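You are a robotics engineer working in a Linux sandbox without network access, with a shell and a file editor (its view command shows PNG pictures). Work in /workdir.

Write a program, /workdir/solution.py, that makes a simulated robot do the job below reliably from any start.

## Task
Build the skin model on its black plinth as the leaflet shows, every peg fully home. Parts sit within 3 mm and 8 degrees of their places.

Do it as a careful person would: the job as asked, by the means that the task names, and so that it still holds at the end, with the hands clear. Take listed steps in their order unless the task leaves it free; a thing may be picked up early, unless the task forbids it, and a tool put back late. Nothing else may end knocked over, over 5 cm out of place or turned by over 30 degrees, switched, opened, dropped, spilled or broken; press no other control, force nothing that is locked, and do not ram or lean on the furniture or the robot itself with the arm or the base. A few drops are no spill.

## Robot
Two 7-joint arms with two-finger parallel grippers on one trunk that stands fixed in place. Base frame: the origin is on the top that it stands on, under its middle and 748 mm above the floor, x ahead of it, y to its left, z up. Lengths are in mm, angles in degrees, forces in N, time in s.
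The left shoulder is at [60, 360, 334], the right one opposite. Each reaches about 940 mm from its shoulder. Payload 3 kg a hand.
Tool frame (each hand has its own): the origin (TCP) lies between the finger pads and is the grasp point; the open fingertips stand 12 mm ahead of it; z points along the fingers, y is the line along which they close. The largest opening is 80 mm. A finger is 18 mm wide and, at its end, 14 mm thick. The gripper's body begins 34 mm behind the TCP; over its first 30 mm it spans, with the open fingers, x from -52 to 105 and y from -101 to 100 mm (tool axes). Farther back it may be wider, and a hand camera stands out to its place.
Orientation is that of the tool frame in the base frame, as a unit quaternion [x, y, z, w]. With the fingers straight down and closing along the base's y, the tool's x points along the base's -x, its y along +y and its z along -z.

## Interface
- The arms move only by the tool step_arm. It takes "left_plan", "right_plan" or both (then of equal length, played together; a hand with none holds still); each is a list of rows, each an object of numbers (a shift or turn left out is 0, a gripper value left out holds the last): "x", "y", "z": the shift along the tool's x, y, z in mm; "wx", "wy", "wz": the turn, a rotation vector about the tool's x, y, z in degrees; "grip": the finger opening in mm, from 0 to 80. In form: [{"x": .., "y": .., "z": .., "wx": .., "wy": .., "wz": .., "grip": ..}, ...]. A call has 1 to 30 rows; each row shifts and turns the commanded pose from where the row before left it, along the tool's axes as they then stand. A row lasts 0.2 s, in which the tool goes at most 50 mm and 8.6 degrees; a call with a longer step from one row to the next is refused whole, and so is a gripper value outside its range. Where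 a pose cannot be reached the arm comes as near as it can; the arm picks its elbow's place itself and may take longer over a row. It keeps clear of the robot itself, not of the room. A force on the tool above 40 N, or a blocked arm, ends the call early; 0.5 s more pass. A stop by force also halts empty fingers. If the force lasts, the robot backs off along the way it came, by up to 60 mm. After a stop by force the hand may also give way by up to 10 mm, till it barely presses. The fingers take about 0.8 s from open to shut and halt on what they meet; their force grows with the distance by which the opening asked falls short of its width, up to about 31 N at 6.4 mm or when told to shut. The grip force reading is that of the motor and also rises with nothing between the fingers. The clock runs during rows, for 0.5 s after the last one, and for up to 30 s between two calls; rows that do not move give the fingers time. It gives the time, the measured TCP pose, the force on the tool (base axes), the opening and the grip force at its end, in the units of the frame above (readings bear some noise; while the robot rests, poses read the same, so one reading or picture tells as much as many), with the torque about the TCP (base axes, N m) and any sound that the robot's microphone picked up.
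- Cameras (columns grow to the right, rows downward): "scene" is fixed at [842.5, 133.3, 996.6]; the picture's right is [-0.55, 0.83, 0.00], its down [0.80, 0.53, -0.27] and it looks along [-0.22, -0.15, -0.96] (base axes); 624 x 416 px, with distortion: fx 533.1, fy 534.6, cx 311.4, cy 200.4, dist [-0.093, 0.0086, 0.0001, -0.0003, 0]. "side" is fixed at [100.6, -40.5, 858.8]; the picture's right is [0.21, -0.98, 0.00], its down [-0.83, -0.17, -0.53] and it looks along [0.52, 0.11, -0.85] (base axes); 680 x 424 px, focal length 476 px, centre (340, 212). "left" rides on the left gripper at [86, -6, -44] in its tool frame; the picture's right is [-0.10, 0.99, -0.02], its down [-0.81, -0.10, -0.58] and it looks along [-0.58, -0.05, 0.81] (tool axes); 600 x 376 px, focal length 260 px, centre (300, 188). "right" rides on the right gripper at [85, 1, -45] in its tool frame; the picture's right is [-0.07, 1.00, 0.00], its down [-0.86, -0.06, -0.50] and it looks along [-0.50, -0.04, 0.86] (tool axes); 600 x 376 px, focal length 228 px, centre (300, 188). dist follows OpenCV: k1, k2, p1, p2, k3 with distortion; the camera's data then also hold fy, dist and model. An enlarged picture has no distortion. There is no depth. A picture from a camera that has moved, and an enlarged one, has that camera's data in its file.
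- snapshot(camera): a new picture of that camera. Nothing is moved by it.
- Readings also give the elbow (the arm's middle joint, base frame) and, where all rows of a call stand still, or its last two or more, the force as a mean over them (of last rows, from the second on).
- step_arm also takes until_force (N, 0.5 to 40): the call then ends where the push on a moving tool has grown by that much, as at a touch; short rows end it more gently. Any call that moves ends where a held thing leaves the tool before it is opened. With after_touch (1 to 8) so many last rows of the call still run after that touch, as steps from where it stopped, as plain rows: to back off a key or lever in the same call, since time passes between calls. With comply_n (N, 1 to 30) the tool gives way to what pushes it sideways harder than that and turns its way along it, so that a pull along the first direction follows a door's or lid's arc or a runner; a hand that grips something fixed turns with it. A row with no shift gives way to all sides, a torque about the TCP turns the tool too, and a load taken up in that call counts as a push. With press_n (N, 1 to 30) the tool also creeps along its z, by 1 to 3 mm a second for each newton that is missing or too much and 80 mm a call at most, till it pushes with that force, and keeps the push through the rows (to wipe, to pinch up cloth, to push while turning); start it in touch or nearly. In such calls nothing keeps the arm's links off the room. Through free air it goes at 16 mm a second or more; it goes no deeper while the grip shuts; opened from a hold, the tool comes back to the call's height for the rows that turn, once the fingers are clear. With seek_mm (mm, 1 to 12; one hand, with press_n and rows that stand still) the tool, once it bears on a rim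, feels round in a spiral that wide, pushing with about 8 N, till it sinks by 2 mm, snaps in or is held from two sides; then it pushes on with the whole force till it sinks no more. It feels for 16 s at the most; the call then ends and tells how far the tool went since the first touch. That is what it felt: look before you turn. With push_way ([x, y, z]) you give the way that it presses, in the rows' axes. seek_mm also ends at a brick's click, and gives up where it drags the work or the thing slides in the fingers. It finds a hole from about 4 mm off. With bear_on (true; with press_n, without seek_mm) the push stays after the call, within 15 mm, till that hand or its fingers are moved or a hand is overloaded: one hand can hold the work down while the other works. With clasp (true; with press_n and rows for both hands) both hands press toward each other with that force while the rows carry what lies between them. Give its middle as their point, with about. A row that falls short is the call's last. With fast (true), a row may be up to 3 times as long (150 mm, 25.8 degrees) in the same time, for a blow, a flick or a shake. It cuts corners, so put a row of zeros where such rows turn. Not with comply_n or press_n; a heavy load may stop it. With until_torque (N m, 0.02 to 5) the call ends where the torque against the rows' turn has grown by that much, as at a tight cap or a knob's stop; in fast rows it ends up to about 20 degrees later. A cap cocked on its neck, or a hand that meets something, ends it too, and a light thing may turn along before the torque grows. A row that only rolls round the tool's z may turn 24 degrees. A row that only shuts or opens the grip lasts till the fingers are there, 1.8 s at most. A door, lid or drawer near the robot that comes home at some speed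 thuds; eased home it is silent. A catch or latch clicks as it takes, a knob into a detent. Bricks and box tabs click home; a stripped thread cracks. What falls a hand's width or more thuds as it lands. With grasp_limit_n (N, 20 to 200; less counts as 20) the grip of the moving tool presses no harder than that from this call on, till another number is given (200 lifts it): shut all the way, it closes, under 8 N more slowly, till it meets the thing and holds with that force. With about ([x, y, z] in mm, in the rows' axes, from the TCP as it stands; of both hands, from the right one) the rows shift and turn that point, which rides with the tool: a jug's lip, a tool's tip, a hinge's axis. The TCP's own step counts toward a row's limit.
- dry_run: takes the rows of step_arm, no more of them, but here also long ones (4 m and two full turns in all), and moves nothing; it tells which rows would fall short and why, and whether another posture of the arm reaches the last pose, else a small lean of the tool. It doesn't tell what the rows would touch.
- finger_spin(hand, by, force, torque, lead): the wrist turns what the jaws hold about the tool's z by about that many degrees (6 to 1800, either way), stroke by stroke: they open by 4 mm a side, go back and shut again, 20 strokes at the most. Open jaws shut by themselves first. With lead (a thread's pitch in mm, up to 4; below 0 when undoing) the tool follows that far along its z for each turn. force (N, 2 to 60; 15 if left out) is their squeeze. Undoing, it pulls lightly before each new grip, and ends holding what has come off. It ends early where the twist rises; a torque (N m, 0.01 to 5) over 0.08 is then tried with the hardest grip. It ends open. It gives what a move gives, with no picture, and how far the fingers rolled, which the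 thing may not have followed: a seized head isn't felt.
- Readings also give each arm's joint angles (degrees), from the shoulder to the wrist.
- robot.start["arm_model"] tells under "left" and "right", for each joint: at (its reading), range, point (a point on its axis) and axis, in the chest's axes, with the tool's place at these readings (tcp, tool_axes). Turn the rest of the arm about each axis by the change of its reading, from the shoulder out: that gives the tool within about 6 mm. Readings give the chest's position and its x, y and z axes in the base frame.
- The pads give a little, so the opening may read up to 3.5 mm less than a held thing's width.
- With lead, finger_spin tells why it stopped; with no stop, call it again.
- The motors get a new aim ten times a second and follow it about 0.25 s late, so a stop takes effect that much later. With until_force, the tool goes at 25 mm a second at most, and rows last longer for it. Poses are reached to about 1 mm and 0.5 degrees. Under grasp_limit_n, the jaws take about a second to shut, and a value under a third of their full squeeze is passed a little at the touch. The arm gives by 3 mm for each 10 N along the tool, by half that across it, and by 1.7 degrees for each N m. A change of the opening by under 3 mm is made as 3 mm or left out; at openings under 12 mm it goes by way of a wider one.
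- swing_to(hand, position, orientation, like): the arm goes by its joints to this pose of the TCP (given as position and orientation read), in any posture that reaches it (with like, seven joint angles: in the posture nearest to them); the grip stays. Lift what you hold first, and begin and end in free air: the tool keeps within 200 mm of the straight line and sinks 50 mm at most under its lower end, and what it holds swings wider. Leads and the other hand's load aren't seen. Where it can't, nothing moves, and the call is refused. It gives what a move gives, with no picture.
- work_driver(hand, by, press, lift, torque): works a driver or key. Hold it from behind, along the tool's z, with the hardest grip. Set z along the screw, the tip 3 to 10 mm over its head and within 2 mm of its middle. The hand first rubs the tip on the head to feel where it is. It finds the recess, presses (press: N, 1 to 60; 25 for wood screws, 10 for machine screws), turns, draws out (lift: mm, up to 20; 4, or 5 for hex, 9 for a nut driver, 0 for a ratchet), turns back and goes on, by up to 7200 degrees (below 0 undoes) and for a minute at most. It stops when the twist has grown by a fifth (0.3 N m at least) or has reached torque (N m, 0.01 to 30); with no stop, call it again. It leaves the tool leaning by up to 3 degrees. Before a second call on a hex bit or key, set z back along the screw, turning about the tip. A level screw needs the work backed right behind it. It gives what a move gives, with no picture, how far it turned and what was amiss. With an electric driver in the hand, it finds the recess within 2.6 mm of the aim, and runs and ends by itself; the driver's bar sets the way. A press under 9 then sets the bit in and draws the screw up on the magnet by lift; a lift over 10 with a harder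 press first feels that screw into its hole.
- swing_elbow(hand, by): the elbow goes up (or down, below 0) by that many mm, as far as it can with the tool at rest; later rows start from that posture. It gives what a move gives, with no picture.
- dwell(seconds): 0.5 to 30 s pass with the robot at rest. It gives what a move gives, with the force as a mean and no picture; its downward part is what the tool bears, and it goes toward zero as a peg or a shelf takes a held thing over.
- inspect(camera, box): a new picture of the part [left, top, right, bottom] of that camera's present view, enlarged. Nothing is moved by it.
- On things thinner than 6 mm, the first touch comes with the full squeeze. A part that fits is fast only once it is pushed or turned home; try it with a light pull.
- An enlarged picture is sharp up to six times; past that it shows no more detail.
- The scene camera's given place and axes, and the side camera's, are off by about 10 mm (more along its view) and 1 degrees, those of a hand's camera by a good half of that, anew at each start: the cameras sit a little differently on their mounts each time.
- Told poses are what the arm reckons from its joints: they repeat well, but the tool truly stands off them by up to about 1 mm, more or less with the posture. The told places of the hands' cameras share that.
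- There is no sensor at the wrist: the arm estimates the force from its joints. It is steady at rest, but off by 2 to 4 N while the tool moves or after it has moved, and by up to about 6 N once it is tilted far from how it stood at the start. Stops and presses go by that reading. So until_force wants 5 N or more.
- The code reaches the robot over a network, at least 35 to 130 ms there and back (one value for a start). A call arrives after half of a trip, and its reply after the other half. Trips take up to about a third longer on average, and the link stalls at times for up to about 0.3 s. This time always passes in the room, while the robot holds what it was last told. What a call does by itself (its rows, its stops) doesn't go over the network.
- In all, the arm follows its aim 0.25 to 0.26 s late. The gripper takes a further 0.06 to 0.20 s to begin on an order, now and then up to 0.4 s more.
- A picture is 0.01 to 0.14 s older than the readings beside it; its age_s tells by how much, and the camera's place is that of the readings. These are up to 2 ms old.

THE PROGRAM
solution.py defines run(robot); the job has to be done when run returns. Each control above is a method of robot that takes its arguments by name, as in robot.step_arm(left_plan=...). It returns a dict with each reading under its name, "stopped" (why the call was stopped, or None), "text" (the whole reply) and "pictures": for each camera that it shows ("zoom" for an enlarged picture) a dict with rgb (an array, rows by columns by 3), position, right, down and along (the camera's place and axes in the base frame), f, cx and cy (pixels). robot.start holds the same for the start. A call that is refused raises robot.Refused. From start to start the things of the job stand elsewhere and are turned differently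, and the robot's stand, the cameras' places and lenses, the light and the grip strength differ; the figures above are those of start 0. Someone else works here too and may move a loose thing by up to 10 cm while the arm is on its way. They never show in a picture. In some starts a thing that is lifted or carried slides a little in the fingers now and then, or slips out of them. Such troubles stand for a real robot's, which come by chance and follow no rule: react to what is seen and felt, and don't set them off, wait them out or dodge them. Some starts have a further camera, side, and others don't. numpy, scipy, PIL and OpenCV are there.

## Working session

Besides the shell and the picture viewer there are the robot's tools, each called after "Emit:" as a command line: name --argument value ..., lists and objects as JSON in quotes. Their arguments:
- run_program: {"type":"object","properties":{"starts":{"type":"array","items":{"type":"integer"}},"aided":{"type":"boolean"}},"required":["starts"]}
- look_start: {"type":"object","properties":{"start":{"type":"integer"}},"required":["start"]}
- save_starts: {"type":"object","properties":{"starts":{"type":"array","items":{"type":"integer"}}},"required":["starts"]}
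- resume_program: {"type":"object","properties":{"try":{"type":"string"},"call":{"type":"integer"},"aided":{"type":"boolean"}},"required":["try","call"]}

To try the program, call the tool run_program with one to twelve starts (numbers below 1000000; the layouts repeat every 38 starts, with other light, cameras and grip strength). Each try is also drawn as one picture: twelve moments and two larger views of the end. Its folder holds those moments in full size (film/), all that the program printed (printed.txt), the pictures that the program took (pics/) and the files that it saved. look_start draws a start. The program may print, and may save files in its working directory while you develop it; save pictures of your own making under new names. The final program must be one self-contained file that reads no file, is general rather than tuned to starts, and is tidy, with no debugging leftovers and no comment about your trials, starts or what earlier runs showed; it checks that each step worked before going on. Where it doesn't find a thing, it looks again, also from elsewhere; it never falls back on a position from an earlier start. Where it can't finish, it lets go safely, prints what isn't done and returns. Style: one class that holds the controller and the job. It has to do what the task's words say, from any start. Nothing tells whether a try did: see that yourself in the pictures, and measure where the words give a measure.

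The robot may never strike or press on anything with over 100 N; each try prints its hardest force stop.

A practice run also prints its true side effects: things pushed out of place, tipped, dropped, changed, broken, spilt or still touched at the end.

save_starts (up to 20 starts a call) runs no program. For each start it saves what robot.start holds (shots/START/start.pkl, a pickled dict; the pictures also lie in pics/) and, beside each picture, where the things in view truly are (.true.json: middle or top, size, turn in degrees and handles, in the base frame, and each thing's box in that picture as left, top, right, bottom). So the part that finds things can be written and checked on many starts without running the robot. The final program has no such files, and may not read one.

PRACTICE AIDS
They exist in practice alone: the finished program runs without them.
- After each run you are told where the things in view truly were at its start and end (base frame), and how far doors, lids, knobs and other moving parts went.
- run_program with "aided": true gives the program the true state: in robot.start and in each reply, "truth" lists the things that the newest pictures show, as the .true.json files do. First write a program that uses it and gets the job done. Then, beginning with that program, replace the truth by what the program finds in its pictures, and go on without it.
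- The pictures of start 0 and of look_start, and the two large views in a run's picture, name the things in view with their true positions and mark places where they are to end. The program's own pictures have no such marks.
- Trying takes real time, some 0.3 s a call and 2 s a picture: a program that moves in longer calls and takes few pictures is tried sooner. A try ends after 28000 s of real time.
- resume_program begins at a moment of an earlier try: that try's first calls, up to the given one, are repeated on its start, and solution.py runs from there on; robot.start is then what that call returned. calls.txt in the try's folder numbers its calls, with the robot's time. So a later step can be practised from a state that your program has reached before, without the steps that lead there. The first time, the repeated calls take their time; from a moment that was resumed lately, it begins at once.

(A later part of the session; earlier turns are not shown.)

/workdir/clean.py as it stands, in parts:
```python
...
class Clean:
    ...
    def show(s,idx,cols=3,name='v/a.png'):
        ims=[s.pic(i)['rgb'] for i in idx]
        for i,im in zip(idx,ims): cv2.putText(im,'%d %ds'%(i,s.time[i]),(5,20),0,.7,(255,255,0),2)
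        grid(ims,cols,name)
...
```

```bash
cd /workdir && cat > a.py <<'E'
from clean import *
C=Clean('030_start3003'); print([(k,v[0],v[-1],round(C.time[v[0]])) for k,v in enumerate(C.surveys)])
S=set(sum(C.surveys,[]))
idx=[i for i in C.files if i not in S and 600<C.time[i]<1650]
print([(i,round(C.time[i])) for i in idx])
E
python3 a.py; cat src/50_seeing.py | sed -n 1,215p
```

```text
[(0, 8, 39, 8), (1, 42, 73, 85), (2, 534, 565, 791), (3, 571, 602, 871), (4, 630, 661, 983), (5, 667, 698, 1062), (6, 726, 757, 1170), (7, 861, 892, 1434), (8, 898, 929, 1519), (9, 1167, 1198, 1887)]
[(404, 602), (411, 618), (412, 618), (414, 620), (415, 620), (423, 627), (424, 627), (426, 628), (427, 628), (429, 630), (433, 639), (434, 639), (442, 651), (443, 651), (446, 654), (447, 654), (452, 662), (453, 662), (457, 669), (461, 673), (468, 688), (469, 688), (471, 689), (472, 689), (477, 694), (478, 694), (480, 696), (481, 696), (483, 698), (487, 704), (488, 704), (498, 730), (499, 730), (501, 732), (502, 732), (504, 733), (508, 740), (509, 740), (519, 767), (520, 768), (568, 867), (605, 951), (606, 951), (610, 958), (618, 966), (664, 1058), (701, 1138), (702, 1138), (706, 1145), (714, 1152), (760, 1246), (761, 1246), (765, 1253), (768, 1257), (777, 1268), (780, 1299), (781, 1299), (784, 1306), (792, 1313), (800, 1330), (801, 1330), (803, 1332), (804, 1332), (807, 1335), (808, 1335), (810, 1336), (811, 1336), (813, 1338), (817, 1348), (818, 1348), (824, 1370), (825, 1370), (827, 1371), (828, 1372), (830, 1373), (834, 1381), (835, 1381), (845, 1407), (846, 1407), (895, 1512), (932, 1597), (933, 1597), (937, 1604), (945, 1612), (952, 1627), (953, 1627), (955, 1629), (956, 1629), (964, 1635), (965, 1635), (967, 1636), (968, 1637), (970, 1638), (974, 1644), (975, 1644)]

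    # ------------------------------------------------------------ measuring in pictures

    def camera_at(self, hand, tool):
        """The hand's camera as it stands with the tool at this pose."""
        return Record(**dict(vars(self.cameras[hand]), pose=tool @ self.mounts[hand] @ self.mount_error[hand]))

    def look(self, hand, points=None):
        """Takes a picture: the whole view, or the part of it that shows these points."""
        if points is None:
            return self.as_view(hand, self.robot.snapshot(camera=hand)['pictures'][hand])
        camera = self.camera_at(hand, self.tool(hand))
        pixels = np.clip(project(camera, points)[0], 0, camera.size)
        half = camera.size / 2 * np.clip(((np.ptp(pixels, axis=0) + 20) / camera.size).max(), 1 / 6, 1)
        centre = np.clip((pixels.min(0) + pixels.max(0)) / 2, half, camera.size - half)
        corners = np.r_[centre - half, centre + half].round().astype(int).tolist()
        return self.as_view(hand, self.robot.inspect(camera=hand, box=corners)['pictures']['zoom'], self.cast[hand])

    def as_view(self, hand, picture, cast=1):
        view = read_camera(picture)
        view.pose = view.pose @ self.mount_error[hand]
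        view.hand, view.rgb = hand, np.ascontiguousarray(picture['rgb'], np.uint8)
        view.screens = gripper(self.tool(hand), self.gap(hand)) + self.body(OTHER[hand])
        develop(view, self.white[hand] * cast)
        return view

    def rescale(self, scale):
        self.scale = scale
        self.shapes.update({name: scaled(shape, scale) for name, shape in SHAPES.items()})

    def edges_of(self, view, name, span):
        return match_edges(view, name, self.shapes[name], self.poses[name], self.things(name, 'board', 'table'), span)

    def fit(self, views, loose, spans, fixed=(), shake=0.01, calibrate=False):
        """Moves things so that their edges meet those in the views, seeking ever less widely.

        `loose` gives each thing's uncertainty: (mm, degrees), or six values and the frame that they
        hold in.  `fixed` things only steady the views, each of which may be off by `shake` mm.
        With `calibrate`, the cameras' mounts and the kit's scale are fitted as well.
        """
        spreads, axes = [], {}
        for name, spread in loose.items():
            own_frame = np.ndim(spread[1]) == 2
            axes[name] = spread[1] if own_frame else frame(self.middle(name))
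            spreads.append(spread[0] if own_frame else np.repeat(spread, 3))
        spreads += [np.repeat([shake, shake / 6], 3)] * len(views)
        spreads += [np.repeat([8, 1] if calibrate else [1e-4, 1e-5], 3)] * 2
        spreads = (np.array(spreads) * np.repeat([1, np.pi / 180], 3)).ravel()
        spreads = np.r_[spreads, [0.3] * 2 * len(views), 0.05 if calibrate else 1e-7]
        slots = {key: slice(6 * i, 6 * i + 6) for i, key in enumerate([*loose, *range(len(views)), *HANDS])}
        moved = np.zeros(len(spreads))

        for span in spans:
            rows, matches = [], []
            for (i, view), name in itertools.product(enumerate(views), [*loose, *fixed]):
                match = self.edges_of(view, name, span if name in loose else min(span, 3))
                if match is not None:
                    row = np.zeros((len(match.points), len(spreads)))
                    if name in loose:
                        row[:, slots[name]] = effect(match, axes[name])
                        row[:, -2 * i - 2] = match.rim      # its size in a picture says little of its distance
                        outward = ((match.points - self.middle(name)) * match.across).sum(1)
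                        row[:, -2 * i - 3] = outward * 2 / self.shapes[name].radius
                    row[:, slots[i]] = row[:, slots[view.hand]] = -effect(match, view.pose)
                    row[:, -1] = ((match.points - self.poses[name][:3, 3]) * match.across).sum(1)
                    rows.append(row * spreads)
                    matches.append((match.offset, match.strength, np.hypot(0.15, 0.4 * match.pixel)))
            if not rows:
                return
            rows, (offset, strength, noise) = np.vstack(rows), np.hstack(matches)
            noise, step = np.hypot(noise, span / 5), np.zeros(len(spreads))
            for slack in (3, 2, 1.3, 1.3):
                weight = 0.25 * strength / noise ** 2 / (1 + ((offset - rows @ step) / (slack * noise)) ** 2) ** 2
                step = np.linalg.solve((rows.T * weight) @ rows + np.eye(len(step)), rows.T @ (weight * offset) - moved)
            moved += step
            change = {key: nudged(np.eye(4), (step * spreads)[slot], np.zeros(3)) for key, slot in slots.items()}
            for name in loose:
                self.poses[name] = axes[name] @ change[name] @ inverse(axes[name]) @ self.poses[name]
            for i, view in enumerate(views):
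                view.pose = view.pose @ change[view.hand] @ change[i]
            if calibrate:
                self.mount_error = {hand: self.mount_error[hand] @ change[hand] for hand in HANDS}
                self.rescale(self.scale * (1 + step[-1] * spreads[-1]))

    def snap(self, views, name, spread, axes, span):
        """Moves a part to wherever within `span` mm its edges meet the most of those in the views.
        `spread` is its uncertainty along and about the given axes."""
        matches = [match for match in (self.edges_of(view, name, span) for view in views) if match]
        if not matches:
            return
        spread = np.array(spread) * np.repeat([1, np.pi / 180], 3)
        effects = np.vstack([effect(match, axes) * spread / match.stride[:, None] for match in matches])
        some = self.rng.permutation(len(effects))[:900]
        effects, profiles = effects[some], np.vstack([match.profile for match in matches])[some]
        stride, results = np.median(np.concatenate([match.stride for match in matches])), []
        for start in range(4):
            step = self.rng.normal(size=6) * 0.5 * bool(start)
            for blur in (span / 5, span / 10, 0.6):
                table = ndimage.gaussian_filter1d(profiles, max(blur / stride, 0.8), axis=1, mode='constant')
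                for way in np.vstack([np.eye(6), unit(self.rng.normal(size=(8, 6)) ** 3), np.eye(6)]):
                    steps = step + np.outer(np.r_[0, self.rng.normal(size=12) / 6, self.rng.uniform(-2, 2, 24)], way)
                    columns = np.clip(steps @ effects.T + PROFILE + 1.5, 0, 2 * PROFILE + 2).astype(int)
                    merits = table[np.arange(len(table)), columns].sum(1) * (1 - 0.004 * (steps ** 2).sum(1))
                    step = steps[merits.argmax()]
            results.append((merits.max(), step))
        step = max(results, key=lambda result: result[0])[1] * spread
        self.poses[name] = axes @ nudged(np.eye(4), step, np.zeros(3)) @ inverse(axes) @ self.poses[name]

    def evidence(self, views, name):
        """How many of a thing's edge points the views should show, the share of them that they do show, the
        same for those that run across its length, and the share of its surface that has its colour."""
        found, crosswise, coloured = [[]], [[]], [[]]
        for view in views:
            match = self.edges_of(view, name, 1.5)
            if match is not None:
                found.append(match.strength * np.exp(-(match.offset / np.hypot(0.6, 0.7 * match.pixel)) ** 4))
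                crosswise.append((match.across @ self.poses[name][:3, 0]) ** 2)
                inner = apply(self.poses[name], self.shapes[name].inner)
                inner = inner[in_sight(view, inner, self.things(name, 'board', 'table'))]
                if len(inner) and name in COLOURS:
                    coloured.append(sample(colour_mask(view, name), project(view, inner)[0]) / 255)
        found, crosswise, coloured = map(np.concatenate, (found, crosswise, coloured))
        return Record(count=len(found), edges=found.sum() / (len(found) + 3),
                      colour=coloured.sum() / (len(coloured) + 1),
                      ends=(found @ crosswise + 1.5) / (crosswise.sum() + 2))

    def has_slid(self, views, name):
        """Whether a layer lies further along its own length than it is thought to."""
        return name in LAYERS and self.evidence(views, name).ends < 0.45

    # ------------------------------------------------------------ finding things

    def guess_board(self, views):
        """The rough pose and scale of the blue board with the dark plinth on it."""
        blue, dark = agreement(views, 'board', [3])[0], agreement(views, 'plinth', [18])[0]
        patch = ndimage.binary_opening(blue > 0.45, iterations=2)
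        labels, count = ndimage.label(ndimage.binary_dilation(patch, iterations=12))
        if not count:
            raise Setback('the board is not to be seen')
        patch &= labels == np.bincount(labels[patch]).argmax()
        centre, size, yaw = cv2.minAreaRect(grid_points(np.argwhere(patch), 0)[:, :2].astype(np.float32))
        spots = self.rng.uniform(SHAPES['board'].low, SHAPES['board'].high, (20000, 3))
        on_plinth = (abs(spots - PLINTH_PLACE) < SHAPES['plinth'].high).all(1)

        def pose(guess):
            return frame((*guess[:2], 3)) @ turn('z', guess[2])

        def merit(guess):
            points = apply(pose(guess), spots * guess[3])
            votes = np.where(on_plinth, 2 * look_up(dark, points) - 0.8, look_up(blue, points) - 0.35)
            return votes.sum() * guess[3] ** 2

        best = np.array([*centre, (yaw + 90 * (size[0] < size[1])) % 180, 0.96])
        for step in np.geomspace(25, 1, 300):
            best = max(best, best + self.rng.normal(size=4) * step * (1, 1, 0.1, 0.002), key=merit)
        return pose(best), best[3]

    def find_board(self, views):
        """Balances the colours on the table, finds board and plinth and calibrates on them."""
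        bare = box(np.arange(350, 650, 15), np.r_[-600:-380:15, 390:610:15], (0,))
        for hand in HANDS:
            own = [view for view in views if view.hand == hand]
            shades = [sample(view.rgb, project(view, bare)[0])[in_sight(view, bare, [])] for view in own]
            self.white[hand] = np.median(np.vstack(shades), axis=0)
            for view in own:
                develop(view, self.white[hand])
        board, scale = self.guess_board(views)
        self.rescale(scale)
        self.poses.update(board=board)
        self.fit(views, {'board': ((20, 20, 10, 0.3, 0.3, 3), board)}, (20, 14, 10, 7), calibrate=True)
        board = self.poses['board']
        self.poses.update(holders=board, plinth=board @ frame(PLINTH_PLACE * self.scale))
        self.calibrate(views, ('board', 'holders', 'plinth'), (9, 7, 5, 3, 2, 1))
        if min(self.evidence(views, name).edges for name in ('holders', 'plinth')) < 0.4:
            raise Setback('the plinth is not to be seen')

    def calibrate(self, views, names, spans):
        level = ((5, 5, 5, 0.1, 0.1, 2), self.poses['plinth'])
        loose = {name: level if name in ('board', 'holders', 'plinth') else (3, 3) for name in names}
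        self.fit(views, loose, spans, calibrate=True)
        self.poses['table'] = frame((0, 0, self.poses['plinth'][2, 3] + self.shapes['board'].low[2]))

    def follow_board(self, views):
        """Locates board and plinth anew, as both may slide; what is built goes with the plinth."""
        riders = {name: inverse(self.poses['plinth']) @ self.poses[name] for name in PARTS if self.is_built(name)}
        seen = self.evidence(views, 'plinth')
        if min(seen.edges, seen.ends) < 0.4:
            self.seek_plinth(views, riders)
        loose = {name: (SLIDING, frame(self.middle(name))) for name in ('board', 'holders', 'plinth')}
        for name, (spread, axes) in loose.items():
            self.snap(views, name, spread, axes, 14)
        self.fit(views, loose, (2, 1), shake=0.6)
        self.place_plinth(self.poses['plinth'], riders)

    def place_plinth(self, plinth, riders):
        self.poses.update({name: plinth @ pose for name, pose in riders.items()}, plinth=plinth)

    def seek_plinth(self, views, riders):
        """Seeks the plinth by its dark rim, all round where it stood."""
        shape, former = self.shapes['plinth'], self.poses['plinth']
        dark = agreement(views, 'plinth', height_range(self.thing('plinth'))[1:])[0]
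        rim = np.clip(shape.skin, shape.low + 7, shape.high - 7)
        probes = np.array([rim, 2 * shape.skin - rim])[:, ::3]
        guesses = [former @ frame((x, y, 0)) @ turn('z', yaw)
                   for x, y, yaw in box(range(-126, 127, 7), range(-126, 127, 7), range(-44, 45, 4))]
        guesses.sort(key=lambda guess: look_up(dark, apply(guess, probes)).mean(1) @ (-1, 1))
        options = []
        for guess in [former, *guesses[:8]]:
            self.place_plinth(guess, riders)
            self.snap(views, 'plinth', SLIDING, guess, 10)
            options.append((self.credibility(views, 'plinth'), self.poses['plinth']))
        self.place_plinth(max(options, key=lambda option: option[0])[1], riders)

    def find_leaflet(self, views):
        """Finds the leaflet, which leans behind the board, so as to keep clear of it."""
```

```bash
cd /workdir && cat > a.py <<'E'
from clean import *
C=Clean('030_start3003')
C.show([452,457,461,468,469,477,478,487,488,498,499,508,509,519,520,568,605,610,618,664],4)
im=Image.open('v/a.png'); print(im.size)
E
python3 a.py; sed -n 215,413p src/50_seeing.py
```

```text
(2400, 1880)
        """Finds the leaflet, which leans behind the board, so as to keep clear of it."""
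        points = triangulated_features(views) - (0, 0, self.table_height())
        behind = apply(inverse(self.poses['board']), points)[:, 1] > 130
        points = points[behind & (points[:, 0] > 40) & (abs(points[:, 2] - 140) < 125) & (abs(points[:, 1]) < 450)]
        best = (20, None)
        for yaw in np.arange(-35, 35, 0.5):
            x, y, z = apply(turn('z', -yaw), points).T
            foot = x + z * 150 / 266
            on_sheet = abs(foot - np.median(foot)) < 3 if len(foot) else foot
            if on_sheet.sum() > best[0]:
                place = np.median(foot[on_sheet]), np.percentile(y[on_sheet], (0.5, 99.5)).mean(), self.table_height()
                best = on_sheet.sum(), turn('z', yaw) @ frame(place)
        if best[1] is None:
            raise Setback('the leaflet is not to be seen')
        self.poses['leaflet'] = best[1]

    def map_table(self, views):
        """Marks the table's extent, and the cells on it that are bare."""
        bare = sum(agreement(views, name, [self.table_height() + 3])[0] for name in ('table', 'board')) > 0.55
        labels, _ = ndimage.label(ndimage.binary_closing(ndimage.binary_opening(bare, iterations=3), iterations=5))
        cells = np.argwhere(labels == np.bincount(labels[labels > 0]).argmax())[:, ::-1].astype(np.int32)
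        self.table = cv2.fillConvexPoly(np.zeros(bare.shape, np.uint8), cv2.convexHull(cells), 1) > 0
        self.bare = self.table & ndimage.binary_closing(bare, iterations=1)

    def colour_volume(self, views, name):
        """Where over the table the views agree on the part's colour, outside all known things."""
        heights = np.arange(GRID_ORIGIN[2], 125, CELL)
        volume = agreement(views, name, heights, self.table)
        volume *= volume * ndimage.binary_dilation(self.table, iterations=4)
        for level, height in zip(volume, heights):
            cells = np.argwhere(level > 0.12)
            points = grid_points(cells, height)
            for other, pose in self.without(name).items():
                shape, local = self.shapes[other], apply(inverse(pose), points)
                margin = {'leaflet': 6, 'board': 0, 'table': -1}.get(other, 1.5)
                near = np.flatnonzero(((local > shape.low - 6) & (local < shape.high + 6)).all(1))
                level[tuple(cells[near[depth_outside(shape, local[near]) < margin]].T)] = 0
        return volume

    def guess_by_colour(self, volume, shape, rest):
        """Merits, middles and rotations near `rest` with which the shape would fill the coloured space."""
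        probes = np.vstack([shape.inner, shape.halo]) - shape.middle
        signs = np.r_[np.full(len(shape.inner), 1 / len(shape.inner)), np.full(len(shape.halo), -1 / len(shape.halo))]

        def climb(guess, shift, lean, spin):
            steps = self.rng.normal(size=(70, 6)) * np.r_[shift, shift, shift / 2, np.radians([lean, lean, spin])]
            lengthwise = guess[2][:, shape.size.argmax()]
            steps[:, :3] += np.outer(self.rng.normal(size=70) * shift * shape.radius / 30, lengthwise)
            steps[0] = 0
            places, rotations = guess[1] + steps[:, :3], Rotation.from_rotvec(steps[:, 3:]).as_matrix() @ guess[2]
            points = probes @ np.swapaxes(rotations, 1, 2) + places[:, None]
            fill = ndimage.map_coordinates(volume, ((points - GRID_ORIGIN) / CELL).T[::-1], order=1).T @ signs
            return fill.max(), places[fill.argmax()], rotations[fill.argmax()]

        *sides, height = np.ptp(apply(rest, shape.corners), axis=0) / CELL
        mass = ndimage.uniform_filter(volume ** 2, (int(height), *[int(max(sides) / 2) + 2] * 2), mode='constant')
        heap = ndimage.gaussian_filter(mass.max(0), max(sides) / 5)
        peaks = np.argwhere((heap == ndimage.maximum_filter(heap, 9)) & (heap > max(0.02 * heap.max(), 1e-4)))
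        for y, x in sorted(peaks, key=lambda cell: -heap[tuple(cell)])[:10]:
            level = np.average(np.arange(len(volume)), weights=mass[:, y, x] ** 2 + 1e-12)
            place = np.array([x, y, level]) * CELL + GRID_ORIGIN
            starts = [climb((0, place, (turn('z', yaw) @ rest)[:3, :3]), max(sides) / 6 + 2, 3, 8)
                      for yaw in range(0, 360, 20)]
            for guess in sorted(starts, key=lambda g: -g[0])[:3]:
                for size in (6, 5, 4, 4, 3, 3, 2, 2, 1.5, 1):
                    guess = climb(guess, size, *[min(size * 70 / shape.radius, 10)] * 2)
                yield guess

    def guess_by_outline(self, views, volume, rest):
        """The same for the nerve ending, whose colour hardly differs from the table's."""
        bulb = NERVE_OUTLINE[NERVE_OUTLINE[:, 1].argmax(), 0] * self.scale
        lying, heights = rest[2, 2] < 0.5, np.arange(len(volume)) * CELL + GRID_ORIGIN[2]
        places = np.vstack([grid_points(np.argwhere(level > 0.5), height) for level, height in zip(volume, heights)
                            if abs(height - self.table_height() - (17 if lying else 50)) < 19])
        for yaw in range(0, 360, 15 if lying else 360):
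            rotation = (turn('z', yaw) @ rest)[:3, :3]
            some = places[self.rng.random(len(places)) < (0.4 if lying else 1)]
            merits = outline_match(views, NERVE_OUTLINE * self.scale - (bulb, 0), some, rotation[:, 2])
            for i in np.argsort(-merits)[:20 if lying else 300]:
                yield merits[i], some[i] + rotation @ (self.shapes['nerve'].middle - (0, 0, bulb)), rotation

    def guess_by_streak(self, volume, rest):
        """The same for the hair shaft, which only its length tells from other thin, dark streaks."""
        ridge = volume - ndimage.uniform_filter(volume, 7)
        cells = np.argwhere((ridge > 0.15) & (ridge > 0.9 * ndimage.maximum_filter(ridge, 3)))
        cells = cells[np.argsort(-ridge[tuple(cells.T)])[:4000]]
        stops = np.r_[np.linspace(-0.42, 0.42, 10), -0.62, 0.62] * self.shapes['hair'].size[2] / CELL
        for yaw, lean in itertools.product(range(0, 180, 4), range(-40, 41, 5)):
            rotation = (turn('z', yaw) @ turn('x', lean) @ rest)[:3, :3]
            along = ndimage.map_coordinates(ridge, (cells[:, None] + np.outer(stops, rotation[::-1, 2])).T, order=0)
            merits = along[:-2].mean(0) - along[-2:].clip(0).max(0) / 2
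            for i in np.argsort(-merits)[:3]:
                yield merits[i], cells[i, ::-1] * CELL + GRID_ORIGIN, rotation

    def likely_poses(self, views, name):
        """Distinct poses that a part may have: those in the holes that take it, then a few for each way it can rest."""
        yield [self.poses[seat.host] @ seat.pose for seat in self.open_seats(name)]
        shape, volume, supports = self.shapes[name], self.colour_volume(views, name), self.things(name, 'leaflet')
        for rest in PARTS[name].rests:
            if name == 'nerve':
                guesses = self.guess_by_outline(views, volume, rest)
            elif name == 'hair':
                guesses = self.guess_by_streak(volume, rest)
            else:
                guesses = self.guess_by_colour(volume, shape, rest)
            guesses, poses = sorted(guesses, key=lambda guess: -guess[0]), []
            for merit, place, rotation in guesses:
                pose = frame(place, rotation) @ frame(-shape.middle)
                apart = (depth_outside(shape, apply(inverse(other) @ pose, shape.corners)).max() for other in poses)
                if merit <= 0.4 * guesses[0][0] or len(poses) == 8:
                    break
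                if min(apart, default=99) > 3 + shape.radius / 8 and clearance([(shape, pose)], supports, 14) < 14:
                    poses.append(pose)
            yield poses

    def credibility(self, views, name, colourless=0.35):
        """How well the views bear out a part's pose, from 0 to 1; `colourless` is the most that edges alone earn."""
        seen = self.evidence(views, name)
        return seen.edges * min(1, seen.colour + colourless) * min(1, seen.count / 80)

    def trails_on(self, views, name):
        """How clearly a part's colour goes on past its ends, as that of a lead would, from 0 to 1."""
        shape, offsets = self.shapes[name], [np.arange(-6, 7, 1.5)] * 3
        offsets[shape.size.argmax()] = np.array([-1, 1]) * (shape.size.max() / 2 + 12)
        points = apply(self.poses[name], shape.middle + box(*offsets))
        seen = [in_sight(view, points, self.things()) for view in views]
        coloured = [sample(colour_mask(view, name), project(view, points)[0]) / 255 for view in views]
        return (np.multiply(seen, coloured).sum(0) / (np.sum(seen, axis=0) + 0.5)).max() ** 2

    def look_alike(self, name):
        """How well the first survey already showed such a thing here, while the part itself lay elsewhere."""
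        first, here, poses = self.first_survey, self.thing(name), self.poses
        if name not in first.poses or clearance(here, [(self.shapes[name], first.poses[name])]) < 3:
            return 0
        self.poses = dict(first.poses)
        original = self.credibility(first.views, name)
        self.poses[name] = poses[name]
        double, self.poses = self.credibility(first.views, name), poses
        return double * (double < original)

    def certainty(self, views, name):
        """The credibility of a part's pose, less what a look-alike accounts for."""
        credibility = self.credibility(views, name)
        return credibility * max(0, 1 - (self.look_alike(name) / (credibility + 0.01)) ** 4)

    def could_rest(self, name):
        """Whether a part's pose lets it lie on something, without sinking in or standing on its tip."""
        pose, others = self.poses[name], self.things(name, 'leaflet')
        inner = apply(pose, self.shapes[name].inner)
        buried = sum(depth_outside(other, apply(inverse(place), inner)) < -1.5 for other, place in others)
        on_tip = pose[2, 2] < -0.9 and bool(PARTS[name].spares)
        sunk = np.mean(buried > 0) > 0.6 or height_range(self.thing(name))[0] < self.table_height() - 4
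        return clearance(self.thing(name), others) < 4 and not sunk and not on_tip

    def pin_down(self, views, name):
        """Fits a part whose pose is known only roughly."""
        shape, size = self.shapes[name], self.shapes[name].size
        spread = np.r_[2 + size / 14, np.minimum(700 / np.sqrt(size @ size - size ** 2), 14)]
        for span in (spread[:3].max() + 3, 6):
            self.snap(views, name, spread, self.poses[name] @ frame(shape.middle), span)
        self.fit(views, {name: (3, 5)}, (2, 1.5, 1))

    def turn_right_way(self, views, name):
        """Of the poses that give a part nearly the same outline, takes the one whose details show."""
        centre, found = frame((0, 0, PARTS[name].height * self.scale / 2)), self.poses[name]
        options = []
        for flip in [None] + PARTS[name].flips:
            if flip is not None:
                self.poses[name] = squared(found, centre[:3, 3]) @ centre @ flip @ inverse(centre)
                self.pin_down(views, name)
            seen = self.evidence(views, name)
            options.append((self.could_rest(name), (seen.edges - 0.45) * seen.count, self.poses[name]))
        self.poses[name] = max(options, key=lambda option: option[:2])[2]

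    def detect(self, views, name):
        """Seeks a part, or a better pose for it, anywhere in the views; tells how surely it was found."""
        best = (max(self.credibility(views, name), 0.4), self.poses[name]) if name in self.poses else (0.4, None)
        for guesses in self.likely_poses(views, name):
            fitted = []
            for guess in guesses:
                self.poses[name] = guess
                self.pin_down(views, name)
                fitted.append((self.certainty(views, name), self.poses[name]))
            for merit, pose in sorted(fitted, key=lambda option: -option[0])[:3]:
                if merit > max(0.25, best[0] - 0.2):
                    self.poses[name] = pose
                    if any(self.is_seated(name, seat, 4) for seat in self.open_seats(name)):
                        merit *= 1.15
                    else:
                        self.turn_right_way(views, name)
                        merit = self.certainty(views, name) * (1 - 0.5 * self.trails_on(views, name))
                    option = merit * self.could_rest(name), self.poses[name]
                    best = max(best, option, key=lambda option: option[0])
            if best[0] > 0.7:
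                break
        self.poses.pop(name, None)
        if best[1] is not None:
            self.poses[name] = best[1]
        return best[0] * (name in self.poses)
```

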